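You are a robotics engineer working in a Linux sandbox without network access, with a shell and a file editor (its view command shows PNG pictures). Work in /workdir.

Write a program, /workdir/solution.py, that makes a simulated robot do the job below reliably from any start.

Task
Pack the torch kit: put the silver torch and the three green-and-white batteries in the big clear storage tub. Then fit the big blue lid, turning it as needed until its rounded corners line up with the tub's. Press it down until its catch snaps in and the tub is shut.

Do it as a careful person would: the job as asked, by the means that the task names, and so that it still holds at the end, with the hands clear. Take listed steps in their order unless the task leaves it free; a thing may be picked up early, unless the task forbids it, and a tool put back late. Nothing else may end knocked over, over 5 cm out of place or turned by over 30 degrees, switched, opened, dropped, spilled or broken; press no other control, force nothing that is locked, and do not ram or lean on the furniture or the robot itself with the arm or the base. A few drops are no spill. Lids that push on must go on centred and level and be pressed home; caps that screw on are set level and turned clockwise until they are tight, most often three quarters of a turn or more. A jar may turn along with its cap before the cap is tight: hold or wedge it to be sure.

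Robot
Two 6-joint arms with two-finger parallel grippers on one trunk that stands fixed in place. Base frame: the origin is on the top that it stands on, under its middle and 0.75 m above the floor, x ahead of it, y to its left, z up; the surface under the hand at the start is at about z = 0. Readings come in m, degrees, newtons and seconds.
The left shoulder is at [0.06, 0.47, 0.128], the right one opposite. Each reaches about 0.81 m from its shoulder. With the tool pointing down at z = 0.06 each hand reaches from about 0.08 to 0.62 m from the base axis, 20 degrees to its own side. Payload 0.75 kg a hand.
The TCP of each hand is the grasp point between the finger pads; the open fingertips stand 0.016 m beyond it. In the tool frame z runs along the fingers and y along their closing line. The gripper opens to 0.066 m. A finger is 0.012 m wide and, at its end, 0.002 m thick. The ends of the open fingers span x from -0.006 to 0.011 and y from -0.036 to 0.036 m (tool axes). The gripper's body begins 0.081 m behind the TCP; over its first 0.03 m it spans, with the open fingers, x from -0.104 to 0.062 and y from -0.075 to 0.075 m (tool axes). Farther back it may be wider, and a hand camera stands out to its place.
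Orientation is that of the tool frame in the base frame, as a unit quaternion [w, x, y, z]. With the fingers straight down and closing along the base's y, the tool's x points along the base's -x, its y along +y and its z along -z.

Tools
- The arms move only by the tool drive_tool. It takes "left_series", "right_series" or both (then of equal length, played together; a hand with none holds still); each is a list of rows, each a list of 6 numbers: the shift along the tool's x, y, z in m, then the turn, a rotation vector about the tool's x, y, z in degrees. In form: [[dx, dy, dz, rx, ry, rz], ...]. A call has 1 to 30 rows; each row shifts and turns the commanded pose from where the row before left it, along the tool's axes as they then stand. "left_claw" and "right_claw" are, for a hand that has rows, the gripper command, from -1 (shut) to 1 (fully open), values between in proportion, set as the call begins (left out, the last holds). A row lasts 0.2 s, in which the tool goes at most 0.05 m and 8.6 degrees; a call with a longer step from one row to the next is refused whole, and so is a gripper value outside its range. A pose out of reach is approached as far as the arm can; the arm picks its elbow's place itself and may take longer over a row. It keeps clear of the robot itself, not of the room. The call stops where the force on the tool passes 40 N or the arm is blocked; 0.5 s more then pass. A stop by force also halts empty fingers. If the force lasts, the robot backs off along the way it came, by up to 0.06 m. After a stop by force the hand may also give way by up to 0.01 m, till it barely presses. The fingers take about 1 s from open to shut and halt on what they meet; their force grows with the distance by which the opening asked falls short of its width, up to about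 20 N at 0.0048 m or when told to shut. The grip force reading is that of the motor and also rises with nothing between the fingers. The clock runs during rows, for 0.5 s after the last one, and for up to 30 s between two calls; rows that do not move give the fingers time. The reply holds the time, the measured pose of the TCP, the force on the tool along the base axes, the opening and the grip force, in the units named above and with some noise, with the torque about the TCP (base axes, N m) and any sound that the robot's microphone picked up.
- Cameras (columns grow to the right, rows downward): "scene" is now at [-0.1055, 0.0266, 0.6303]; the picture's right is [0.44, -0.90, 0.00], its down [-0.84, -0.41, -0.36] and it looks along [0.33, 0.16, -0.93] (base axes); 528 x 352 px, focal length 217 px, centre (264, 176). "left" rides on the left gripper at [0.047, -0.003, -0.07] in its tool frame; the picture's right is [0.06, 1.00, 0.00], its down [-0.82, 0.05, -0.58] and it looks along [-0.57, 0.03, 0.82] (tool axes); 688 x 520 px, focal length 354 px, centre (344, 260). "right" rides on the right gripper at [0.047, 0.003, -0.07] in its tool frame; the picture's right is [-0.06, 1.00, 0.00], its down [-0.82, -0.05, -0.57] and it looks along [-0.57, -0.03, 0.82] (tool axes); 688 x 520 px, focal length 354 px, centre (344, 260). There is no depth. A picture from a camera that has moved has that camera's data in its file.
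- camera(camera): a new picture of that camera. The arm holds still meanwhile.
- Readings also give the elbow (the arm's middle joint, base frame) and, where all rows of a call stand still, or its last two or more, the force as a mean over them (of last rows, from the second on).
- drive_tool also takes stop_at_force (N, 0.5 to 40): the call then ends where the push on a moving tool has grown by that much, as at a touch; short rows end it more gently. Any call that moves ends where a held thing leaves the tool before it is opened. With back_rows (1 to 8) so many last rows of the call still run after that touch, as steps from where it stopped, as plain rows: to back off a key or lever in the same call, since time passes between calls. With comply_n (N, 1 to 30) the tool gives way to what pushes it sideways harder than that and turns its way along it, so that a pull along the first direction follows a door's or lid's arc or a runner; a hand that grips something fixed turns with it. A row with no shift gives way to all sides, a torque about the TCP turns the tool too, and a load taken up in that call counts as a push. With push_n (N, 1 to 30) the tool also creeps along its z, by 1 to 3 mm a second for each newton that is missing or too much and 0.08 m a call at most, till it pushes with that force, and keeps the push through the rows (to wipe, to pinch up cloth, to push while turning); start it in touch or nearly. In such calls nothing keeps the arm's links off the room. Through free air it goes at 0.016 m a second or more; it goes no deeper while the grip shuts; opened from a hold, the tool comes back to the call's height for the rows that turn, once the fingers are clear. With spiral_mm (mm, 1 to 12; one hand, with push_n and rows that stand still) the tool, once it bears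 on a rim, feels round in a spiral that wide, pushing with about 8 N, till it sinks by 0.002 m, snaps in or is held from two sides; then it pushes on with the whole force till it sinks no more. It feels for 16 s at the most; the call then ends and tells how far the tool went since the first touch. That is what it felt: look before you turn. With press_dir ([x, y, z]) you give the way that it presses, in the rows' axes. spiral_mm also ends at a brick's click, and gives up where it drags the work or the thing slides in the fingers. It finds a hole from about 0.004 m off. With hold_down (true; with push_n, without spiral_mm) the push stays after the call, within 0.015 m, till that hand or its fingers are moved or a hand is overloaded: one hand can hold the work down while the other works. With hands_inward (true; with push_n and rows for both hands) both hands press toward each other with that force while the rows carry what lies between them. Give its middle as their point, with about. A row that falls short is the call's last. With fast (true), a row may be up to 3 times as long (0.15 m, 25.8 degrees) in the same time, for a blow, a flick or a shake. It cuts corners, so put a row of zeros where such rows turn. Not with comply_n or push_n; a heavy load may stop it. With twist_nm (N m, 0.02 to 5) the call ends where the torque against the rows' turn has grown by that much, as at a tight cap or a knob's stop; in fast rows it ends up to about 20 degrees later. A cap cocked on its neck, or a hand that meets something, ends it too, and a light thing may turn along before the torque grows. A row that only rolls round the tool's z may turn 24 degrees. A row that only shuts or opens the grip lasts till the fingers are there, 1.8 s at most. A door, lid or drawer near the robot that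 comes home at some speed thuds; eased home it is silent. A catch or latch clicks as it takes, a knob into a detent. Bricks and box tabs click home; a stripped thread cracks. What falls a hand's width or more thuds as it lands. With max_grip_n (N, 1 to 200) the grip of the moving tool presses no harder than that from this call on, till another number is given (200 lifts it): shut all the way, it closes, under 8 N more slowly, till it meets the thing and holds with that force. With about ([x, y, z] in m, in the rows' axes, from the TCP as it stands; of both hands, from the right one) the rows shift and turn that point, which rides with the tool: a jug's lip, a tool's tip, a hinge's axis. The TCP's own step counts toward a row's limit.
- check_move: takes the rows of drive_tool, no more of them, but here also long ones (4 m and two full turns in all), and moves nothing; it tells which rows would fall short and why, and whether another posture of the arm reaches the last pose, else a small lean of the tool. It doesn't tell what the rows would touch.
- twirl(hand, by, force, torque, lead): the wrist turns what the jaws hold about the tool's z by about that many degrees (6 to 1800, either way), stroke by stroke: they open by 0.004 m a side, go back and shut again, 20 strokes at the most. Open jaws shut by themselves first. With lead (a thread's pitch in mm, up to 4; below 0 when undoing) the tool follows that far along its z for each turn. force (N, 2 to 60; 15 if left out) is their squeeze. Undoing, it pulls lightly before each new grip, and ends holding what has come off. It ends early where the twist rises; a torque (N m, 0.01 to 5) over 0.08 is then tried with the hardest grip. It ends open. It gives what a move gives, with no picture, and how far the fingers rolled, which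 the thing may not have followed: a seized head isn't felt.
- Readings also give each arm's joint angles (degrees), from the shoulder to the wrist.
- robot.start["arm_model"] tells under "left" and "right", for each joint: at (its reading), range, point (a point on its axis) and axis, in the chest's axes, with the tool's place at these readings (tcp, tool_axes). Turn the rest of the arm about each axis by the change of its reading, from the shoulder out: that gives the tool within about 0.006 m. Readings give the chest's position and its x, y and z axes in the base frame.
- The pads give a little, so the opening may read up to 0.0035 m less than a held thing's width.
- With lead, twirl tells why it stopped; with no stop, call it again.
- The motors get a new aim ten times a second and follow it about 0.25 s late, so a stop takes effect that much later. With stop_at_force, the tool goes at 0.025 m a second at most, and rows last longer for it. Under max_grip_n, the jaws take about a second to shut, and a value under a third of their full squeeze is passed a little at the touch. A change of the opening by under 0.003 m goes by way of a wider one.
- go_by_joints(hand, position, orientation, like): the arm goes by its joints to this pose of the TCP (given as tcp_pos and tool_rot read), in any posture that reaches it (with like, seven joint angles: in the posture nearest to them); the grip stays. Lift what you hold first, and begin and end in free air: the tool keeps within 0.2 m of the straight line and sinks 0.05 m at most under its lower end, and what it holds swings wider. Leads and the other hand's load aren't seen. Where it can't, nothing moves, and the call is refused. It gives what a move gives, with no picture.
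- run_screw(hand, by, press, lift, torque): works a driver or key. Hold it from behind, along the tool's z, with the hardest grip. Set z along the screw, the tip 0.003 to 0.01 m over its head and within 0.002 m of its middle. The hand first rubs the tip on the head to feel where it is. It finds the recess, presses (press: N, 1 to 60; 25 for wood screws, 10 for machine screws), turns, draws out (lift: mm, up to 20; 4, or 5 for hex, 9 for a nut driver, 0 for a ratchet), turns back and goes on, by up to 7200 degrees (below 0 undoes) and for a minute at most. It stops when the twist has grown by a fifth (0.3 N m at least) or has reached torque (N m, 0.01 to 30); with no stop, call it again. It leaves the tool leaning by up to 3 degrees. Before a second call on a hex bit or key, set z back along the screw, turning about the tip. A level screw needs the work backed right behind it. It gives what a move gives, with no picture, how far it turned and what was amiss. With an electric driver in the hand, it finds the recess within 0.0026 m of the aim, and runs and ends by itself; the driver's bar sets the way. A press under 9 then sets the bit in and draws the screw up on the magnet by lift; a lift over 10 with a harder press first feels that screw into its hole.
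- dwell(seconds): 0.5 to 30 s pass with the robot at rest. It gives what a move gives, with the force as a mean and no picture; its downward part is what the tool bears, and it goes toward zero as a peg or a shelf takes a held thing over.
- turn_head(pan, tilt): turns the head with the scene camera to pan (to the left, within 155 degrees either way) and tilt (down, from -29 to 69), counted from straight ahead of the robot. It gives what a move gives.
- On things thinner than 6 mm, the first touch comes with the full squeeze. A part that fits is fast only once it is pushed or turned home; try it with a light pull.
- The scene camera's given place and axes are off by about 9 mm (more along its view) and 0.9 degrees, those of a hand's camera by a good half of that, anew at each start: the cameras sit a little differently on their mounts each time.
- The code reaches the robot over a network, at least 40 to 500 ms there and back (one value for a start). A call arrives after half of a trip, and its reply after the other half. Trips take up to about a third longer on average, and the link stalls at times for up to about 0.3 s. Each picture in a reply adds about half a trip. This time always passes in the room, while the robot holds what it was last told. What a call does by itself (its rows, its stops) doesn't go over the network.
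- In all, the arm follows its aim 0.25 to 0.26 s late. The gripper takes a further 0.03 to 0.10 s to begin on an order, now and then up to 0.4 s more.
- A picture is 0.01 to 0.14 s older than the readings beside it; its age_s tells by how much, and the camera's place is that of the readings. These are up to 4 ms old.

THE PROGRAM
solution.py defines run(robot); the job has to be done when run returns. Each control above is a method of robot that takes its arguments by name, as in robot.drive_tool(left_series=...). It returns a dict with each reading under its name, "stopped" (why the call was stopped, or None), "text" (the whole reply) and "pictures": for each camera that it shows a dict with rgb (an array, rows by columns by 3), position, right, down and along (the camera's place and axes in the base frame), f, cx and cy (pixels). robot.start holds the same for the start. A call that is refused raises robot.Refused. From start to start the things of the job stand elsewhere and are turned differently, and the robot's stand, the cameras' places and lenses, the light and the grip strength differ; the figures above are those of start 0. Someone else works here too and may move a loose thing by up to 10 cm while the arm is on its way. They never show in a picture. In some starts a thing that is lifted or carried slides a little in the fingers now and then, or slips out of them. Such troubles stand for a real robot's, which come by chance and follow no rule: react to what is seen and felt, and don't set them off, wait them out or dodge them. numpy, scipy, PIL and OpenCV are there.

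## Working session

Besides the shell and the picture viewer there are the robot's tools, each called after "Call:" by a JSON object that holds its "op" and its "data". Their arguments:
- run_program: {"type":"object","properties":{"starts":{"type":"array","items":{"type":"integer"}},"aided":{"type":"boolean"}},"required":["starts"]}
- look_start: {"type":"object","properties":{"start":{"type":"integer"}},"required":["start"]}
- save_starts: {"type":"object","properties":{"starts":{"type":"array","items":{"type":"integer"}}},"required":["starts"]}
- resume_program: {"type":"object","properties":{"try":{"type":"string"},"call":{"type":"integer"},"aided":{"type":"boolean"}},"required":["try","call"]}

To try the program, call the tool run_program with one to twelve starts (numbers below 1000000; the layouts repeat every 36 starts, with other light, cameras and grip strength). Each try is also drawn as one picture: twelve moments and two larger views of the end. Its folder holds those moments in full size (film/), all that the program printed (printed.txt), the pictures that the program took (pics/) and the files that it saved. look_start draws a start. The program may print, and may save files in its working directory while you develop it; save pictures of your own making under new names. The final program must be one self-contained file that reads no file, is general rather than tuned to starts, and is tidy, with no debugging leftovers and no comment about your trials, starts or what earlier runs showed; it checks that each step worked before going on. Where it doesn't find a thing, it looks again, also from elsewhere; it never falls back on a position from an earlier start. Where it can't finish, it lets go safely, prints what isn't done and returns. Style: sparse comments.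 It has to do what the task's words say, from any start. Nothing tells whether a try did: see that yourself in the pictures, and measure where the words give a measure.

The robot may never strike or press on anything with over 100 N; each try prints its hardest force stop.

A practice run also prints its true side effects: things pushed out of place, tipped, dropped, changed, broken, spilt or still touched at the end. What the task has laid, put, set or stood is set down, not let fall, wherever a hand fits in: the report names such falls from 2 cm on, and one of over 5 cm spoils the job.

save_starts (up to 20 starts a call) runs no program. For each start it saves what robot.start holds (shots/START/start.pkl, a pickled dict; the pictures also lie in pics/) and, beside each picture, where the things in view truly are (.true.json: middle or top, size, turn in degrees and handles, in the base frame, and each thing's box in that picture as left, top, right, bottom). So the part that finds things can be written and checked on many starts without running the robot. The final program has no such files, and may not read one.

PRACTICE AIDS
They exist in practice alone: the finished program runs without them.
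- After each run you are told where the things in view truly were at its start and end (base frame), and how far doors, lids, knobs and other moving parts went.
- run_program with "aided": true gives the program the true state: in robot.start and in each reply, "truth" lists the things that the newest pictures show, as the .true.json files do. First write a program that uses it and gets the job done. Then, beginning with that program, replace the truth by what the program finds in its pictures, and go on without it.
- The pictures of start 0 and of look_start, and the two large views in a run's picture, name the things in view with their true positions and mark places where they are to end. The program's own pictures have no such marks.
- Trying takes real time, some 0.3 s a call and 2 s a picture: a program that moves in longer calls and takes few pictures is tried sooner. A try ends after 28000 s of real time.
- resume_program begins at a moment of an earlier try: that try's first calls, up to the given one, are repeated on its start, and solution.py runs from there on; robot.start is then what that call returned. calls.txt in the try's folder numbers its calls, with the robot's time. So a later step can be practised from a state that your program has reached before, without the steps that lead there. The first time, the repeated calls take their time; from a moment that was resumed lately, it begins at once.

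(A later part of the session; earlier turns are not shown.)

Call:
{"op": "run_program", "data": {"starts": [2,7,13], "aided": true}}

```text
start 2: the program ran to its end; ended at 808 s after 374 calls; force stops 0; side effects: toy tub/cap is still touched; picture: runs/023_start2/film.png
truly, at the start (base frame, m): torch middle [0.25, 0.295, 0.022], turned -103.0 degrees; clear storage tub middle [0.29, 0.069, 0.054], turned -90.0 degrees; battery middle [0.167, 0.317, 0.007], turned -136.0 degrees; battery middle [0.37, 0.333, 0.007], turned -126.0 degrees; battery middle [0.196, 0.455, 0.007], turned -127.0 degrees; surface spray bottle trigger middle [0.294, 0.57, 0.18], turned to -0.0 degrees (shut 0.0, open 20.0); eraser middle [0.34, 0.449, 0.006], turned -90.0 degrees; surface spray bottle middle [0.325, 0.57, 0.112], turned 0.0 degrees; pink battery box lid middle [0.37, -0.609, 0.028], turned to -0.0 degrees (shut 0.0, open 110.0); battery middle [0.345, -0.588, 0.011], turned -90.0 degrees; battery middle [0.396, -0.598, 0.011], turned -89.0 degrees; pink battery box middle [0.37, -0.609, 0.011], turned -90.0 degrees; battery middle [0.369, -0.635, 0.011], turned -93.0 degrees; blue tub lid middle [0.29, -0.221, 0.007], turned -90.0 degrees
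truly, at the end (base frame, m): clear storage tub middle [0.294, 0.056, 0.054], turned -91.0 degrees; blue tub lid middle [0.288, 0.059, 0.145], turned -90.0 degrees; eraser middle [0.34, 0.449, 0.006], turned -90.0 degrees; surface spray bottle trigger middle [0.294, 0.57, 0.18], turned to -0.0 degrees (shut 0.0, open 20.0); surface spray bottle middle [0.325, 0.57, 0.112], turned 0.0 degrees
truly, parts that move: surface spray bottle trigger turns from 0 (shut) to 20 (open) degrees: -0 at the start, -0 to -0 on the way, -0 at the end; pink battery box lid turns from 0 (shut) to 110 (open) degrees: -0 at the start, -0 to -0 on the way, -0 at the end
.3  673 #200]  examine shift 0.1 battery at [204. 456.   7.] err [8. 1. 0.] yaw 0.4 sc 0.81
[468.8  690 #207]  grip left elbow 126 c0.9 lean 27 roll 24 w 0.014 place left elbow 52 c1.5 lean 14 roll 7 [244.1  69.8  26.3]
[473.1  698 #210]  examine shift 0.0 battery at [204. 456.   7.] err [8. 1. 0.] yaw 0.4 sc 0.71
Setback: the fingers came down on something
[488.4  717 #218] recover
[498.2  733 #224]  examine shift 1.0 battery at [205. 456.   7.] err [9. 1. 0.] yaw 0.4 sc 0.79
[513.5  757 #235]  grip left elbow 120 c0.7 lean 24 roll 24 w 0.014 place left elbow 66 c1.7 lean 7 roll 3 [250.4  65.1  25.5]
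[518.4  765 #238]  examine shift 3.7 battery at [202. 454.   7.] err [ 6. -1.  0.] yaw 0.8 sc 0.63
[541.4  795 #250]  took w 0.0130 from-plan [ 0.1 -0.4  0.8] battery at [223. 445.  58.] err [ 6.  -0.8  1.3] yaw -1.4 sc 0.79
[552.4  822 #255]  tub moved 6.4 tub at [301.  54.   0.] err [ 6.5 -2.   0. ] yaw -0.1 sc 135.00
[574.4  865 #265]  laid pos-plan [-0.2 -0.2  4.3] lean 16 F [-2.9, 6.2, -1.9]
[580.3  877 #268]  stock hidden 0 ['torch at [307.  53.  18.] err [ 3.  -7.2 -4. ] yaw -1.7 sc 0.00', 'battery at [360.  14.   7.] err [ 8.1 -6.8 -4. ] yaw -1.7 sc 0.00', 'battery at [321. -10.   7.] err [ 5.9 -4.1 -4. ] yaw -0.7 sc 0.00', 'battery at [277. 120.   7.] err [ 7.5 -3.  -4. ] yaw 8.6 sc 0.00']
[580.3  878 #268]  pinch right elbow 145 c0.2 lean 35 roll 8 [  -7.8 -121.7   19.4] seat right elbow 85 c0.6 lean 35 roll 8 [ -10.3 -121.5  119.4]
[621.1  942 #289]  took w 0.0168 from-plan [2.5 0.5 3.5] lid at [ 295. -225.   50.] err [ 8.3 -4.9  2.7] yaw -1.0 sc 116.00
Setback: the tub is not seen where it was
[637.0  980 #296] recover
[664.7 1035 #306]  laid pos-plan [2.4 0.1 2.9] lean 36 F [-0.1, 2.9, -2.7]
[667.9 1040 #307]  pinch right elbow 144 c0.1 lean 36 roll 9 [ -11.2 -121.6   17.8] seat right elbow 85 c0.5 lean 35 roll 8 [ -10.2 -121.4  119.4]
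[706.6 1091 #328]  took w 0.0165 from-plan [-1.4 -3.   0.5] lid at [ 299. -219.   49.] err [ 3.1 -4.9  2.3] yaw 0.1 sc 116.00
Setback: the tub is not seen where it was
[722.8 1121 #335] recover
[749.6 1162 #345]  laid pos-plan [1.6 1.5 3. ] lean 36 F [1.0, -0.3, -0.2]
[752.9 1166 #346]  pinch right elbow 144 c0.1 lean 36 roll 9 [ -12.7 -121.4   17.8] seat right elbow 85 c0.5 lean 35 roll 8 [ -10.2 -121.4  119.4]
[791.2 1210 #367]  took w 0.0162 from-plan [1.7 0.7 3.1] lid at [ 306. -218.   50.] err [ 7.7 -4.4  3.1] yaw -1.0 sc 116.00
Setback: the tub is not seen where it was
too many setbacks
[807.0 1238 #374] end

start 7: the program ran to its end; ended at 734 s after 292 calls; force stops 0; side effects: none; picture: runs/023_start7/film.png
truly, at the start (base frame, m): torch middle [0.317, 0.338, 0.022], turned 178.0 degrees; clear storage tub middle [0.29, 0.141, 0.054], turned -90.0 degrees; battery middle [0.169, 0.376, 0.007], turned -152.0 degrees; battery middle [0.296, 0.456, 0.007], turned -167.0 degrees; battery middle [0.172, 0.544, 0.007], turned 29.0 degrees; blue tub lid middle [0.29, -0.149, 0.007], turned -90.0 degrees; surface spray bottle trigger middle [0.294, 0.62, 0.18], turned to -0.0 degrees (shut 0.0, open 20.0)
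truly, at the end (base frame, m): clear storage tub middle [0.294, 0.14, 0.054], turned -90.0 degrees; surface spray bottle trigger middle [0.294, 0.62, 0.18], turned to -0.0 degrees (shut 0.0, open 20.0); surface spray bottle middle [0.325, 0.62, 0.112], turned 0.0 degrees; battery middle [0.344, -0.538, 0.011], turned -90.0 degrees; pink battery box lid middle [0.37, -0.56, 0.028], turned to -0.0 degrees (shut 0.0, open 110.0); eraser middle [0.34, 0.521, 0.006], turned -90.0 degrees; pink battery box middle [0.37, -0.56, 0.011], turned -90.0 degrees; battery middle [0.369, -0.585, 0.011], turned -93.0 degrees; battery middle [0.396, -0.548, 0.011], turned -89.0 degrees; blue tub lid middle [0.294, 0.14, 0.107], turned -89.0 degrees; gift box lid middle [0.26, 0.82, 0.087], turned -84.0 degrees
truly, parts that move: surface spray bottle trigger turns from 0 (shut) to 20 (open) degrees: -0 at the start, -0 to -0 on the way, -0 at the end; pink battery box lid turns from 0 (shut) to 110 (open) degrees: -0 at the start, -0 to -0 on the way, -0 at the end
 7.] err [ 5. -3.  0.] yaw 1.3 sc 0.72
[453.4  657 #168]  took w 0.0130 from-plan [ 6.8 -4.   3.2] battery at [195. 369.  61.] err [ 9.  -1.3  2.4] yaw -1.7 sc 0.66
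[488.5  724 #180]  laid pos-plan [ 3.6 -0.1 -0.3] lean 14 F [-3.8, 3.8, 1.9]
[494.9  738 #183]  stock hidden 0 ['torch at [289. 137.  18.] err [ 6.2  5.  -4. ] yaw 2.0 sc 0.00', 'battery at [323.  91.   7.] err [ 6.8 -7.7 -4. ] yaw -0.4 sc 0.00', 'battery at [353. 108.   7.] err [ 6.   1.2 -4. ] yaw -0.7 sc 0.00', 'battery at [262. 182.   7.] err [13.3 -0.1 -4. ] yaw -23.5 sc 0.00']
[494.9  740 #183]  pinch left elbow 61 c0.2 lean 35 roll 8 [-121.8    6.9   19.4] seat left elbow 120 c0.2 lean 35 roll 8 [-121.7    7.8  119.4]
[557.6  830 #206]  took w 0.0162 from-plan [ 0.  -3.4  6. ] lid at [ 294. -156.   59.] err [ 7.6 -8.7 16. ] yaw -0.1 sc 118.00
[574.2  873 #214]  misfit 0.145 [15.5 35.2] seen [ -5.1  14.8 121.2] tw [ 1.1  5.3 -0. ] sc 58/62 TRUE [ -5.   9. 128.] yaw 0 tilt 6
[577.3  880 #216]  misfit 0.145 [4.5 4.5] seen [ -3.3  -3.2 148.9] tw [0.1 0.3 0.1] sc 65/71 TRUE [ -3.  -5. 151.] yaw 0 tilt 1
Setback: the tub is not seen where it was
[579.6  886 #218] recover
[603.7  939 #227]  laid pos-plan [ 7.9 -0.8 -2.2] lean 39 F [1.4, 0.5, 13.0]
[606.2  944 #228]  pinch left elbow 61 c0.0 lean 37 roll 9 [-121.9    8.3   17.2] seat left elbow 120 c0.3 lean 35 roll 8 [-121.6    7.7  119.4]
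[658.6 1019 #250]  took w 0.0158 from-plan [ 0.1 -1.   4.2] lid at [ 300. -160.   59.] err [ 7.3 -3.8 12.2] yaw 0.3 sc 65.00
[674.8 1058 #258]  misfit 0.145 [ 6.1 29.6] seen [ -4.7   3.8 126.5] tw [ 1.3  5.1 -0.6] sc 55/61 TRUE [ -4.   3. 128.] yaw 0 tilt 5
[677.8 1064 #260]  misfit 0.145 [2.3 5. ] seen [ -0.9   2.2 141. ] tw [ 0.4  0.2 -0.2] sc 60/76 TRUE [ -1.   0. 143.] yaw 0 tilt 1
[682.5 1074 #264]  misfit 0.13 [1.  2.5] seen [  0.7  -0.2 128.3] tw [-0.   0.4  0.4] sc 58/61 TRUE [  0.  -2. 131.] yaw 0 tilt 1
[688.5 1086 #269]  misfit 0.113 [0.3 1.7] seen [  0.2   0.2 111.7] tw [ 0.1  0.2 -0.3] sc 63/61 TRUE [ -1.  -2. 115.] yaw 0 tilt 0
[700.8 1106 #277]  laid pos-plan [ 2.1  0.3 -3.3] lean 38 F [-2.1, 2.0, 3.6]
[703.0 1109 #279]  misfit 0.1 [3.1 0.9] seen [  3.    0.6 100.3] tw [-0.2 -0.2  0.1] sc 69/165 TRUE [  0.   0. 100.] yaw 1 tilt 0
[720.5 1129 #286] ['heard: snap']
[722.8 1133 #287]  press 22 [297.7 139.4 120.9] [-6.0, 7.8, -3.5]
[729.5 1141 #291]  misfit 0.1 [3.5 2.1] seen [  3.4   0.4 100.8] tw [ 0.2 -0.6 -0.2] sc 64/165 TRUE [  0.   0. 100.] yaw 1 tilt 0
The tub is shut.
[734.3 1145 #292] end

start 13: the program ran to its end; ended at 360 s after 196 calls; force stops 0; side effects: none; picture: runs/023_start13/film.png
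truly, at the start (base frame, m): torch middle [0.173, 0.197, 0.022], turned 13.0 degrees; clear storage tub middle [0.185, 0.02, 0.054], turned -90.0 degrees; battery middle [0.041, 0.272, 0.007], turned 18.0 degrees; battery middle [0.153, 0.427, 0.007], turned 67.0 degrees; battery middle [0.282, 0.308, 0.007], turned -100.0 degrees; surface spray bottle trigger middle [0.294, 0.57, 0.18], turned to -0.0 degrees (shut 0.0, open 20.0); surface spray bottle middle [0.325, 0.57, 0.112], turned 0.0 degrees; blue tub lid middle [0.185, -0.27, 0.007], turned -90.0 degrees; eraser middle [0.235, 0.4, 0.006], turned -90.0 degrees; gift box lid middle [0.26, 0.77, 0.087], turned -84.0 degrees; gift box middle [0.26, 0.77, 0.039], turned -84.0 degrees
truly, at the end (base frame, m): torch middle [0.182, 0.012, 0.026], turned 136.0 degrees; clear storage tub middle [0.184, 0.02, 0.054], turned -90.0 degrees; battery middle [0.133, -0.029, 0.011], turned -45.0 degrees; battery middle [0.153, 0.427, 0.007], turned 67.0 degrees; battery middle [0.237, 0.06, 0.011], turned -88.0 degrees; eraser middle [0.235, 0.4, 0.006], turned -90.0 degrees; surface spray bottle trigger middle [0.294, 0.57, 0.18], turned to -0.0 degrees (shut 0.0, open 20.0); surface spray bottle middle [0.325, 0.57, 0.112], turned 0.0 degrees; battery middle [0.344, -0.588, 0.011], turned -90.0 degrees; blue tub lid middle [0.185, -0.27, 0.007], turned -90.0 degrees; pink battery box lid middle [0.37, -0.61, 0.028], turned to -0.0 degrees (shut 0.0, open 110.0); pink battery box middle [0.37, -0.61, 0.011], turned -90.0 degrees; battery middle [0.369, -0.635, 0.011], turned -93.0 degrees; battery middle [0.396, -0.598, 0.011], turned -89.0 degrees; gift box lid middle [0.26, 0.77, 0.087], turned -84.0 degrees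; gift box middle [0.26, 0.77, 0.039], turned -84.0 degrees
truly, parts that move: surface spray bottle trigger turns from 0 (shut) to 20 (open) degrees: -0 at the start, -0 to -0 on the way, -0 at the end; pink battery box lid turns from 0 (shut) to 110 (open) degrees: -0 at the start, -0 to -0 on the way, -0 at the end
] err [5. 8. 0.] yaw 1.6 sc 0.46']
[138.1  182 #57]  examine shift 11.4 torch at [178. 190.  18.] err [ 5. -7.  0.] yaw -3.5 sc 0.80
[138.1  183 #57]  grip left elbow 128 c0.7 lean 22 roll 21 w 0.0294 place left elbow 61 c0.5 lean 8 roll 4 [200.9   5.2  27.1]
[144.2  192 #60]  agreement 0.51
[162.2  215 #71]  took w 0.0281 from-plan [ 0.7 -1.5  2.1] torch at [181. 213.  69.] err [ 2.7 -1.   1.9] yaw -0.1 sc 0.80
[195.5  272 #84]  laid pos-plan [ 1.1 -1.3  4.3] lean 8 F [1.5, -4.2, 1.9]
[206.9  290 #88]  examine shift 1.9 battery at [286. 313.   7.] err [4. 5. 0.] yaw 2.4 sc 0.80
[206.9  291 #88]  grip left elbow 113 c0.2 lean 7 roll 0 w 0.014 place left elbow 63 c0.7 lean 15 roll 13 [235.7  58.4  22.3]
[213.9  301 #91]  examine shift 7.5 battery at [285. 306.   7.] err [ 3. -2.  0.] yaw 1.3 sc 0.82
[231.7  325 #102]  took w 0.0126 from-plan [-0.8  2.   3.5] battery at [284. 301.  59.] err [ 3.5 -0.3  3.4] yaw -0.3 sc 0.80
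[251.8  364 #112]  laid pos-plan [ 4.  -1.2  4.8] lean 15 F [0.7, 4.3, -0.2]
[262.2  380 #116]  examine shift 3.0 battery at [ 43. 274.   7.] err [2. 2. 0.] yaw -3.1 sc 0.79
[262.2  381 #116]  grip left elbow 130 c0.2 lean 0 roll 0 w 0.014 place left elbow 65 c0.7 lean 13 roll 13 [148.5 -19.3  21.7]
[270.1  393 #119]  examine shift 4.1 battery at [ 45. 272.   7.] err [4. 0. 0.] yaw 0.4 sc 0.74
[289.6  419 #131]  took w 0.0128 from-plan [0.3 0.8 1.2] battery at [ 46. 275.  58.] err [ 3.5 -0.5  0.4] yaw 0.3 sc 0.79
[311.6  463 #142]  laid pos-plan [-2.1 -1.   4.6] lean 13 F [1.4, -6.7, 2.4]
[326.1  487 #147]  examine shift 7.6 battery at [154. 430.   7.] err [1. 3. 0.] yaw -1.7 sc 0.54
Setback: no way to move the battery
[326.1  489 #151] recover
[331.9  499 #156]  examine shift 1.5 battery at [155. 431.   7.] err [2. 4. 0.] yaw -1.5 sc 0.59
Setback: no way to move the battery
[331.9  502 #160] recover
[338.7  511 #165]  examine shift 1.1 battery at [156. 431.   7.] err [3. 4. 0.] yaw -1.8 sc 0.63
Setback: no way to move the battery
[338.7  514 #169] recover
[344.8  524 #174]  examine shift 1.1 battery at [156. 430.   7.] err [3. 3. 0.] yaw -1.4 sc 0.65
Setback: no way to move the battery
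[344.8  526 #178] recover
[350.3  535 #182]  examine shift 1.5 battery at [155. 430.   7.] err [2. 3. 0.] yaw -2.9 sc 0.58
Setback: no way to move the battery
[350.3  538 #186] recover
[358.7  550 #192]  examine shift 1.4 battery at [155. 431.   7.] err [2. 4. 0.] yaw -1.7 sc 0.60
Setback: no way to move the battery
too many setbacks
[358.7  553 #196] end
```

```bash
cd /workdir && ls && wc -l src/*.py dev/*.py && cat src/a_geom.py src/b_vision.py
```

```text
dev
mk.sh
pics
runs
shots
solution.py
src
start0
   160 src/a_geom.py
   396 src/b_vision.py
   148 src/c_room.py
   286 src/d_arm.py
   109 src/e_plan.py
   457 src/f_job.py
    80 dev/ba.py
    73 dev/ba2.py
    27 dev/col.py
    10 dev/crop.py
    23 dev/db.py
   107 dev/dbg.py
    29 dev/e1.py
    67 dev/e10.py
    33 dev/e11.py
    24 dev/e2.py
    34 dev/e3.py
    33 dev/e4.py
    35 dev/e5.py
    52 dev/e6.py
    38 dev/e7.py
    33 dev/e8.py
    28 dev/e9.py
    29 dev/fit0.py
    17 dev/fric.py
    21 dev/hand.py
    30 dev/kin0.py
    13 dev/lay.py
    11 dev/mont.py
    45 dev/off.py
    21 dev/ov.py
    15 dev/ov2.py
    15 dev/rect.py
    22 dev/rep.py
    15 dev/selfc.py
    34 dev/selfc2.py
    19 dev/selfc3.py
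    21 dev/slack.py
     9 dev/t1.py
    10 dev/t2.py
    24 dev/t_cal.py
    18 dev/t_cal2.py
    20 dev/t_scene.py
    19 dev/t_self.py
    12 dev/t_wall.py
    16 dev/x1.py
     6 dev/x2.py
    63 dev/xlib.py
  2807 total
"""Packs a torch and three batteries into a clear tub, then fits its lid and presses it shut."""
import re
from collections import Counter
from contextlib import contextmanager
from dataclasses import dataclass, replace
from functools import cached_property, partial
from itertools import product
from typing import Callable

import cv2
import numpy as np
from scipy import ndimage, optimize
from scipy.spatial import cKDTree
from scipy.spatial.distance import cdist
from scipy.spatial.transform import Rotation

rad = np.radians
UP = np.array([0.0, 0.0, 1.0])
DOWN = np.diag([-1.0, 1.0, -1.0])

# Tub and lid are rounded squares; their rings are given as (half width, height).
SQUARENESS = 3.1
TUB_RINGS = ((0.1206, 0.1085), (0.1206, 0.095), (0.0947, 0.0037), (0.0639, 0.0031))
LID_RINGS = ((0.1285, 0.0), (0.1285, 0.005), (0.125, 0.014))
TUB_TOP, TUB_FLOOR = 0.1085, 0.004
LID_SEAT, LID_TOP, LID_PANEL, LID_RIM = 0.100, 0.014, 0.004, 0.120


# ---------------------------------------------------------------- geometry

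def turn(axis, angle):
    """Rotation matrices about x, y or z for any array of angles."""
    angle = np.asarray(angle, float)
    k = "xyz".index(axis)
    i, j = (k + 1) % 3, (k + 2) % 3
    m = np.zeros(angle.shape + (3, 3))
    m[..., k, k] = 1
    m[..., i, i] = m[..., j, j] = np.cos(angle)
    m[..., j, i] = np.sin(angle)
    m[..., i, j] = -np.sin(angle)
    return m


def attitude(yaw, roll=0.0, pitch=0.0):
    """Tool pointing down, turned by yaw, leaned across its jaws by roll and along them by pitch."""
    return turn("z", yaw) @ DOWN @ turn("x", roll) @ turn("y", pitch)


def rotvec(m):
    return Rotation.from_matrix(m).as_rotvec()


def matrix(v):
    return Rotation.from_rotvec(v).as_matrix()


def wrap(angle, period=2 * np.pi):
    return (angle + period / 2) % period - period / 2


def norm(v):
    return np.linalg.norm(v, axis=-1)


def heading(angle):
    return np.stack([np.cos(angle), np.sin(angle), np.zeros_like(angle, float)], -1)


def grid(*values):
    return [g.ravel() for g in np.meshgrid(*values, indexing="ij")]


def to_segment(points, a, b):
    ab = b - a
    t = np.clip(((points - a) * ab).sum(-1) / ((ab * ab).sum(-1) + 1e-12), 0, 1)
    return norm(points - a - t[..., None] * ab)


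def ramp(value, low, high):
    return np.clip((value - low) / (high - low), 0, 1)


def girth(x, y):
    """Half width of the rounded square that passes through a point."""
    return (np.abs(x) ** SQUARENESS + np.abs(y) ** SQUARENESS) ** (1 / SQUARENESS)


def ring(half, z, count=120):
    out = heading((np.arange(count) + 0.5) * 2 * np.pi / count)
    return out * (half / girth(out[:, 0], out[:, 1]))[:, None] + z * UP


def yaw_of(r):
    return np.arctan2(r[..., 1, 0], r[..., 0, 0])


def line(p0, r0, p1, r1, shares):
    """Poses along the straight way between two poses."""
    shares = np.asarray(shares, float)[:, None]
    return p0 + shares * (p1 - p0), r0 @ matrix(shares * rotvec(r0.T @ r1))


class Linkage:
    """Kinematics of one arm. Angles: azimuth, upper arm, elbow, forearm roll, wrist bend, tool roll."""

    def __init__(self, model, chest):
        used = [0, 1, 3, 4, 5, 6]
        points = np.array(model["point"])[used] + chest
        tcp = np.array(model["tcp"]) + chest
        self.shoulder = points[1]
        self.upper = norm(points[2] - points[1])
        self.fore = norm(points[4] - points[2])
        self.hand = norm(tcp - points[4])
        q = self.inverse(tcp, np.array(model["tool_axes"]).T)
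        sign = np.sign((self.axes(q) * np.array(model["axis"])[used]).sum(-1))
        travel = rad(np.array(model["range"])[used] - np.array(model["at"])[used, None])
        ends = q[:, None] + sign[:, None] * travel
        self.low, self.high = ends.min(1) + rad(3), ends.max(1) - rad(3)
        self.low[2], self.low[4] = rad(30), rad(15)

    def joints(self, q):
        plane = turn("z", q[..., 0])
        elbow = self.shoulder + self.upper * (plane @ turn("y", q[..., 1]))[..., 2]
        forearm = plane @ turn("y", q[..., 1] + q[..., 2])
        return elbow, elbow + self.fore * forearm[..., 2], forearm

    def forward(self, q):
        _, wrist, forearm = self.joints(q)
        r = forearm @ turn("z", q[..., 3]) @ turn("y", q[..., 4]) @ turn("z", q[..., 5])
        return wrist + self.hand * r[..., 2], r

    def axes(self, q):
        forearm = self.joints(q)[2]
        bend = forearm @ turn("z", q[3])
        return np.array([UP, forearm[:, 1], forearm[:, 1], forearm[:, 2], bend[:, 1], self.forward(q)[1][:, 2]])

    def inverse(self, p, r):
        w = p - self.hand * r[..., 2] - self.shoulder
        azimuth = np.arctan2(w[..., 1], w[..., 0])
        cos = ((w * w).sum(-1) - self.upper ** 2 - self.fore ** 2) / (2 * self.upper * self.fore)
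        elbow = np.arccos(np.clip(cos, -1, 1))
        upper = np.arctan2(norm(w[..., :2]), w[..., 2]) - np.arctan2(
            self.fore * np.sin(elbow), self.upper + self.fore * np.cos(elbow))
        m = np.swapaxes(turn("z", azimuth) @ turn("y", upper + elbow), -1, -2) @ r
        return np.stack([azimuth, upper, elbow, np.arctan2(m[..., 1, 2], m[..., 0, 2]),
                         np.arccos(np.clip(m[..., 2, 2], -1, 1)), np.arctan2(m[..., 2, 1], -m[..., 2, 0])], -1)

    def links(self, q):
        """Points along the outer half of the upper arm and along the forearm."""
        elbow, wrist, _ = (part[:, None] for part in self.joints(q))
        shares = np.arange(0, 1, 0.2)[:, None]
        return np.concatenate([elbow + (self.shoulder - elbow) * shares[1:3], elbow + (wrist - elbow) * shares], 1)

    def stretch(self, q):
        """How far the wrist stands ahead of the first axis."""
        return self.upper * np.sin(q[..., 1]) + self.fore * np.sin(q[..., 1] + q[..., 2])

    def spare(self, q):
        """The angle left to the nearest limit."""
        return np.minimum(np.minimum(q - self.low, self.high - q).min(-1), (self.stretch(q) - 0.07) / self.fore)


# ---------------------------------------------------------------- vision

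class Eye:
    """A camera and its errors: six joint offsets of the arm that bears it, then the mount's shift and turn."""

    def __init__(self, name, start, linkage=None):
        self.name, self.linkage = name, linkage
        self.error = np.zeros(12)
        self.spread = np.repeat([rad(2.0), 0.012, rad(1.0)], [6, 3, 3])
        if linkage:
            self.spread = np.repeat([rad(0.7), rad(2.0), 0.004, 0.008, rad(0.5)], [3, 3, 2, 1, 3])
            p, r = tool_pose(start, name)
            position, axes = camera_pose(start["pictures"][name])
            self.mount = r.T @ (position - p), r.T @ axes

    def true_pose(self, position, axes, error):
        if self.linkage:
            r = axes @ self.mount[1].T
            p = position - r @ self.mount[0]
            p, r = self.linkage.forward(self.linkage.inverse(p, r) + error[:6])
            position, axes = p + r @ self.mount[0], r @ self.mount[1]
        return position + axes @ error[6:9], axes @ matrix(error[9:])


def tool_pose(reply, hand):
    w, x, y, z = reply[hand + "_tool_rot"]
    return np.array(reply[hand + "_tcp_pos"]), Rotation.from_quat([x, y, z, w]).as_matrix()


def camera_pose(data):
    return np.array(data["position"]), matrix(rotvec(np.array([data["right"], data["down"], data["along"]]).T))


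class Picture:
    def __init__(self, eye, data):
        self.eye, self.read = eye, camera_pose(data)
        self.f, self.centre = data["f"], np.array([data["cx"], data["cy"]]) - 0.5
        rgb = cv2.GaussianBlur(np.asarray(data["rgb"], np.float32), (0, 0), 0.7)
        wood = (rgb[..., 2] < 0.5 * rgb[..., 1]) & (rgb[..., 0] > rgb[..., 1])
        if wood.mean() > 0.05:
            red, green, _ = np.median(rgb[wood], axis=0)
            rgb = rgb * np.clip([95 / red, 68 / green, 68 / green], 0.6, 1.6).astype(np.float32)
        self.rgb = rgb
        self.r, self.g, self.b = cv2.split(rgb + 1)
        self.place()

    def place(self):
        self.position, self.axes = self.eye.true_pose(*self.read, self.eye.error)

    def project(self, points):
        local = (points - self.position) @ self.axes
        return self.f * local[..., :2] / np.maximum(local[..., 2:], 1e-3) + self.centre

    def sample(self, image, pixels):
        pixels = np.clip(pixels, -9, 9999).astype(np.float32)
        return cv2.remap(image, pixels[..., 0], pixels[..., 1], cv2.INTER_LINEAR)

    def flatten(self, feature, xs, ys, z):
        """A feature map seen from above, on the plane at height z; indexed by x, then y."""
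        x, y = np.meshgrid(xs, ys, indexing="ij")
        return self.sample(getattr(self, feature), self.project(np.stack([x, y, np.full_like(x, z)], -1)))

    @cached_property
    def wood(self):
        return ramp(self.b / self.g, 0.7, 0.5) * ramp(self.r / self.g, 1.1, 1.25) * (1 - self.orange)

    @cached_property
    def orange(self):
        return ramp(self.r / (self.g + 3), 1.52, 1.66) * ramp(self.r, 35, 50)

    @cached_property
    def green(self):
        return ramp((self.g - np.maximum(self.r, self.b)) / (self.g + 15), 0.02, 0.18)

    @cached_property
    def white(self):
        return ramp(np.minimum(self.r, self.b), 45, 125)

    @cached_property
    def silver(self):
        return ramp(self.b / self.r, 0.5, 1.1) * ramp(self.r, 35, 60)

    @cached_property
    def blue(self):
        return ramp((self.b - self.r) / (self.r + self.g + self.b + 20), 0.2, 0.36) * ramp(self.b / self.g, 1.1, 1.35)

    @cached_property
    def ridge(self):
        return ramp(self.brighter(2 * round(self.f / 90) + 1), 3, 25)

    @cached_property
    def gleam(self):
        return ramp(self.brighter(int(self.f / 6)), 5, 50)

    def brighter(self, size):
        return cv2.morphologyEx(self.b, cv2.MORPH_TOPHAT, np.ones((size, size), np.uint8))


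def contrast(distance, band, surround=1.0, side=True):
    """Weights that favour the inside of an outline (distance below 0) and disfavour a band around it."""
    inside = ramp(distance, 0.001, -0.001)
    around = (1 - inside) * ramp(distance, band + 0.001, band - 0.001) * side
    return inside / inside.sum() - surround * around / around.sum()


def tub_pattern(u, v):
    rim, _, floor, inner = (np.abs(girth(u, v) - half) for half, _ in TUB_RINGS)
    return [("ridge", 0.102, contrast(rim - 0.005, 0.012, 0.5)),
            ("ridge", 0.0035, contrast(np.minimum(floor, inner) - 0.004, 0.01, 0.5))]


def lid_pattern(u, v):
    return [("blue", 0.007, contrast(girth(u, v) - LID_RINGS[0][0], 0.025))]


def torch_radius(u):
    return np.interp(u, [0.022, 0.047], [0.0147, 0.022])


def torch_pattern(u, v, feature="silver"):
    distance = np.maximum(np.abs(v) - torch_radius(u), np.abs(u) - 0.084)
    return [(feature, 0.019, contrast(distance, 0.012, side=side)) for side in (v > 0, v < 0)]


def battery_pattern(u, v):
    def part(middle, half):
        return contrast(np.maximum(np.abs(v) - 0.0072, np.abs(u - middle) - half), 0.005, 0.7)
    return [("green", 0.007, part(0.0135, 0.011)), ("white", 0.007, part(-0.0115, 0.014))]


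def rim_points(picture, p, r, reach):
    """Points of the tub's rings, and where the picture shows the bright line of each."""
    model = np.array([ring(*size) for size in TUB_RINGS]) @ r.T + p
    pixels = picture.project(model)
    normals = outward(pixels)
    lines = picture.project(np.array([ring(*size, 500) for size in TUB_RINGS]) @ r.T + p)
    apart = np.array([cKDTree(np.delete(lines, k, 0).reshape(-1, 2)).query(pixels[k])[0] for k in range(4)])
    model, pixels, normals = (a[apart > picture.f / 65] for a in (model, pixels, normals))
    steps, colours = profiles(picture, pixels, normals, reach)
    light = colours[..., 2]
    middle, before, after = light[:, 12:-12], light[:, :-24], light[:, 24:]
    strength = 2 * middle - light[:, 2:-22] - light[:, 22:-2] - 6 * (steps / reach) ** 2
    seen = (middle - np.maximum(before, after) > 3) & (colours[:, 12:-12, 0] > 0.55 * middle)
    return strongest(model, pixels, normals, steps, strength, seen & (np.minimum(before, after) > 5))


def outline_points(picture, p, r, reach):
    """Points of the lid's silhouette, and where the blue ends in the picture."""
    model = np.array([ring(*size) for size in LID_RINGS]) @ r.T + p
    pixels = picture.project(model)
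    normals = outward(pixels)[1]
    outer = (pixels * normals).sum(-1).argmax(0), np.arange(len(normals))
    steps, colours = profiles(picture, pixels[outer], normals, reach)
    blue = (colours[..., 2] - colours[..., 0]) / (colours.sum(-1) + 20)
    edge = (colours[..., 2] - 2.6 * colours[..., 0]) / (colours[..., 2] + 2.6 * colours[..., 0] + 250)
    seen = (blue[:, :-24] > 0.28) & (blue[:, :-24] - blue[:, 24:] > 0.17) & (colours[:, 24:].sum(-1) > 75)
    return strongest(model[outer], pixels[outer], normals, steps, (edge[:, 9:-15] - edge[:, 15:-9]) * seen, seen)


def outward(pixels):
    along = np.roll(pixels, -1, -2) - np.roll(pixels, 1, -2)
    normals = along[..., ::-1] * [1, -1] / (norm(along)[..., None] + 1e-9)
    return normals * np.sign((normals * (pixels - pixels.mean(-2, keepdims=True))).sum())


def profiles(picture, pixels, normals, reach):
    steps = np.arange(-reach - 3, reach + 3.01, 0.25)
    across = pixels[:, None] + steps[:, None] * normals[:, None]
    along = normals[:, None, ::-1] * [1, -1]
    if not len(pixels):
        return steps[12:-12], np.zeros((0, len(steps), 3))
    colours = np.mean([picture.sample(picture.rgb, across + k * along) for k in (-1.5, 0, 1.5)], 0)
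    return steps[12:-12], ndimage.gaussian_filter1d(colours, 1.5, axis=1)


def strongest(model, pixels, normals, steps, strength, seen):
    best = strength.argmax(1)
    keep = seen[np.arange(len(best)), best] & (best > 0) & (best < len(steps) - 1)
    return model[keep], (pixels + steps[best, None] * normals)[keep], normals[keep]


@dataclass(frozen=True)
class Kind:
    name: str
    pattern: Callable
    half_length: float
    period: float
    step: float
    least_score: float
    edges: Callable = None
    half_width: float = 0.0
    height: float = 0.0
    mark: float = 0.0


TUB = Kind("tub", tub_pattern, 0.14, np.pi / 2, 0.004, 0.2, rim_points)
LID = Kind("lid", lid_pattern, 0.15, np.pi / 2, 0.005, 0.5, outline_points)
TORCH = Kind("torch", torch_pattern, 0.084, 2 * np.pi, 0.002, 0.5, half_width=0.0147, height=0.018)
BATTERY = Kind("battery", battery_pattern, 0.025, 2 * np.pi, 0.001, 0.3, half_width=0.007, height=0.007, mark=0.0135)
SEEN_IN_TUB = {TORCH: replace(TORCH, pattern=partial(torch_pattern, feature="gleam"), least_score=0.28),
               BATTERY: replace(BATTERY, least_score=0.4)}


@dataclass(eq=False)
class Thing:
    kind: Kind
    p: np.ndarray
    r: np.ndarray
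    score: float = 0.0
    information: np.ndarray = None


def relative(thing, p, r):
    return replace(thing, p=r.T @ (thing.p - p), r=r.T @ thing.r)


def absolute(thing, p, r):
    return replace(thing, p=p + r @ thing.p, r=r @ thing.r)


def search(picture, kind, low, high, coarse=1, lift=0.0):
    """All places between two corners where a kind of thing seems to lie, the likeliest first."""
    step = kind.step * coarse
    pad = int((1.15 * kind.half_length + 0.012) / step)
    xs, ys = (np.arange(a - pad * step, b + pad * step, step) for a, b in zip(low[:2], high[:2]))
    u, v = np.mgrid[-pad:pad + 1, -pad:pad + 1] * step
    maps = [picture.flatten(feature, xs, ys, z + lift) for feature, z, _ in kind.pattern(u, v)]
    yaws = np.arange(0, kind.period - 1e-6, rad(6 * coarse))
    scores = np.ones((len(yaws), len(xs), len(ys)), np.float32)
    for score, c, s in zip(scores, np.cos(yaws), np.sin(yaws)):
        for flat, (_, _, weights) in zip(maps, kind.pattern(c * u + s * v, c * v - s * u)):
            score *= np.maximum(cv2.filter2D(flat, -1, weights.astype(np.float32)), 0) ** (1 / len(maps))
    scores = scores[:, pad:-pad, pad:-pad]
    best = scores.max(0)
    peaks = np.argwhere((best == ndimage.maximum_filter(best, 9)) & (best > kind.least_score))
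    found = []
    for i, j in sorted(peaks, key=lambda at: -best[tuple(at)])[:12]:
        k = scores[:, i, j].argmax()
        a, b, c = scores[np.arange(k - 1, k + 2) % len(yaws), i, j]
        yaw = yaws[k] + yaws[1] * (a - c) / (2 * (a - 2 * b + c) - 1e-9)
        found.append(Thing(kind, np.array([xs[i + pad], ys[j + pad], kind.height + lift]), turn("z", yaw), float(b)))
    return distinct(found)


def distinct(things):
    """Drops the weaker of two finds whose middles or marks coincide."""
    kept = []
    for thing in sorted(things, key=lambda thing: -thing.score):
        if all(norm(thing.p - other.p + u * (thing.r - other.r)[:, 0]) > 0.45 * thing.kind.half_length
               for other in kept for u in (0, thing.kind.mark)):
            kept.append(thing)
    return kept


def agreement(picture, thing):
    """How well the part of a thing that is in view matches where it is believed to lie."""
    u, v = np.mgrid[-0.1:0.1:0.001, -0.04:0.04:0.001]
    scores = []
    for feature, z, weights in thing.kind.pattern(u, v):
        pixels = picture.project(np.stack([u, v, np.full_like(u, z - thing.kind.height)], -1) @ thing.r.T + thing.p)
        seen = ((pixels > 0) & (pixels < picture.rgb.shape[1::-1])).all(-1)
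        values = picture.sample(getattr(picture, feature), pixels)
        inside, around = (np.average(values, weights=seen * np.maximum(w, 0) + 1e-12) for w in (weights, -weights))
        scores.append(inside - around)
    return min(scores)


def fit(thing, pictures, shift, tilt, reaches=(8, 5, 3, 2, 2), upright=False):
    """Refines the pose of the tub or lid on its edges; the score is the number of edge points that agree."""
    spread = np.repeat([shift, tilt], 3) * ([1, 1, 1e-3, 1e-3, 1e-3, 1] if upright else 1)
    p, r = thing.p, thing.r
    for reach in reaches:
        matches = [thing.kind.edges(picture, p, r, reach) for picture in pictures]
        models = [(points - p) @ r for points, _, _ in matches]
        for _ in range(3):
            misses, slopes = [], []
            for picture, model, (_, pixels, normals) in zip(pictures, models, matches):
                arms = model @ r.T
                seen = picture.project(p + arms)
                depth = (p + arms - picture.position) @ picture.axes[:, 2]
                lean = (normals * (seen - picture.centre)).sum(-1) / picture.f
                slope = np.column_stack([normals, -lean]) @ picture.axes.T * (picture.f / depth)[:, None]
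                misses.append((normals * (seen - pixels)).sum(-1))
                slopes.append(np.hstack([slope, np.cross(arms, slope)]))
            miss, slope = np.concatenate(misses), np.vstack(slopes)
            weight = 1 / (1 + (miss / (0.25 * reach)) ** 2) / (0.3 * reach) ** 2
            information = slope.T @ (weight[:, None] * slope)
            strayed = np.concatenate([p - thing.p, rotvec(r @ thing.r.T)])
            change = -np.linalg.solve(information + np.diag(spread ** -2.0),
                                      slope.T @ (weight * miss) + strayed / spread ** 2)
            p, r = p + change[:3], matrix(change[3:]) @ r
    return Thing(thing.kind, p, r, float((np.abs(miss) < 0.7).sum()), information)


def sight_tub(picture, guess, rng):
    """The tub's pose as one picture shows it, errors of the camera included. Its rings are easily mixed up."""
    starts = [guess] + search(picture, replace(TUB, least_score=0.08), guess.p - 0.12, guess.p + 0.12)[:2]
    best = max((fit(start, [picture], 0.02, rad(5), (10, 7, 5, 3, 2)) for start in starts), key=lambda t: t.score)
    for k in range(18):
        start, lean = best if k % 2 else starts[:2][-1], matrix(rng.normal(0, rad(3.5), 3))
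        start = Thing(TUB, start.p + 0.05 * (UP - lean @ UP) + rng.normal(0, 0.005, 3), lean @ start.r)
        best = max(best, fit(start, [picture], 0.02, rad(5), (7, 5, 3, 2)), key=lambda t: t.score)
    return fit(best, [picture], 0.02, rad(5), (3, 2, 2))


@dataclass
class Sighting:
    picture: Picture
    seen: Thing
    tub: Thing

    @property
    def sound(self):
        return self.seen.score > 0.42 * self.picture.f


def calibrate(sightings):
    """Finds the errors of cameras and arms, and the places of the tub, that make all its sightings agree."""
    eyes = list(dict.fromkeys(each.picture.eye for each in sightings))
    tubs = list(dict.fromkeys(each.tub for each in sightings))
    spread, count = np.concatenate([eye.spread for eye in eyes] + [np.ones(3 * len(tubs))]), 12 * len(eyes)
    first = np.concatenate([eye.error for eye in eyes] + [[*tub.p[:2], yaw_of(tub.r)] for tub in tubs]) / spread
    noise = np.diag(np.repeat([0.0012, rad(0.3)], 3) ** 2)
    local = [relative(each.seen, each.picture.position, each.picture.axes) for each in sightings]
    whiten = [np.linalg.inv(np.linalg.cholesky(4 * np.linalg.inv(each.seen.information + np.eye(6)) + noise))
              for each in sightings]

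    def unpack(scaled):
        x = scaled * spread
        return dict(zip(eyes, x[:count].reshape(-1, 12))), dict(zip(tubs, x[count:].reshape(-1, 3)))

    def misses(scaled):
        errors, places = unpack(scaled)
        out = [scaled[:count], (scaled - first)[count:]]
        for each, tub, weights in zip(sightings, local, whiten):
            eye, (x, y, yaw) = each.picture.eye, places[each.tub]
            seen = absolute(tub, *eye.true_pose(*each.picture.read, errors[eye]))
            miss = weights @ [*seen.p - [x, y, 0], -seen.r[1, 2], seen.r[0, 2], wrap(yaw_of(seen.r) - yaw, TUB.period)]
            out.append(each.sound * miss / (1 + miss @ miss / 9) ** 0.3)
        return np.concatenate(out)

    errors, places = unpack(optimize.least_squares(misses, first, x_scale="jac", ftol=1e-5).x)
    for eye, error in errors.items():
        eye.error = error
    for tub, (x, y, yaw) in places.items():
        tub.p, tub.r = np.array([x, y, 0.0]), turn("z", yaw)
    for each, tub in zip(sightings, local):
        each.picture.place()
        each.seen = absolute(tub, each.picture.position, each.picture.axes)


def sight(guess, pictures, upright=True):
    """The tub or lid near where it was, or wherever it has been moved to from there."""
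    kind, starts = guess.kind, [guess]
    for picture in pictures:
        starts += search(picture, kind, guess.p - 0.13, guess.p + 0.13, lift=guess.p[2])[:1]
    fits = [fit(start, pictures, 0.01, rad(3), (12, 8, 5, 3, 2, 2), upright) for start in starts]
    return max(fits, key=lambda thing: thing.score)


def spot(picture, kind, centre, reach, lift=0.0):
    """Torches or batteries near a point."""
    found, lenient = [], replace(kind, least_score=0.8 * kind.least_score)
    for rough in search(picture, lenient, centre - reach, centre + reach, 2, lift):
        found += search(picture, kind, rough.p - 8 * kind.step, rough.p + 8 * kind.step, 1, lift)[:1]
    return distinct(found)


def wall_in(pictures):
    """The wall stands a little behind the far edge of the wood."""
    xs, ys = np.arange(0.7, 0.2, -0.002), np.arange(-0.55, 0.55, 0.01)
    wood = ndimage.binary_opening(np.max([p.flatten("wood", xs, ys, 0) for p in pictures], 0) > 0.5, np.ones((5, 2)))
    return np.percentile(xs[wood.argmax(0)][wood.any(0)], 70) + 0.027 if wood.any() else None


def clutter_in(picture, wall):
    """Spheres around things that are partly orange. A long streak on the table's plane is something tall."""
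    xs, ys = np.arange(-0.1, 0.7, 0.003), np.arange(-0.9, 0.9, 0.003)
    cells = np.stack(np.meshgrid(xs, ys, indexing="ij"), -1)
    orange, white = (picture.flatten(feature, xs, ys, 0.01) > 0.5 for feature in ("orange", "white"))
    labels, count = ndimage.label(ndimage.binary_opening(orange))
    clutter = []
    for blob in (labels == label for label in range(1, count + 1)):
        away = norm(cells[blob] - picture.position[:2])
        foot = cells[blob][away < away.min() + 0.05].mean(0)
        if blob.sum() < 25 or foot[0] > wall or abs(foot[1]) > 0.68:
            continue
        if blob.sum() > 300:
            clutter.append(np.array([[*foot, z, 0.045 + 0.02 * (z > 0.15)] for z in (0.03, 0.08, 0.13, 0.18)]))
        else:
            joined = ndimage.binary_dilation(blob | white, iterations=2) & (norm(cells - foot) < 0.05)
            blob = ndimage.binary_propagation(blob, mask=joined) & (blob | white)
            clutter.append(np.array([[*cell, 0.004, 0.009] for cell in cells[::3, ::3][blob[::3, ::3]]] or [[*foot, 0, 0.01]]))
    return clutter
```

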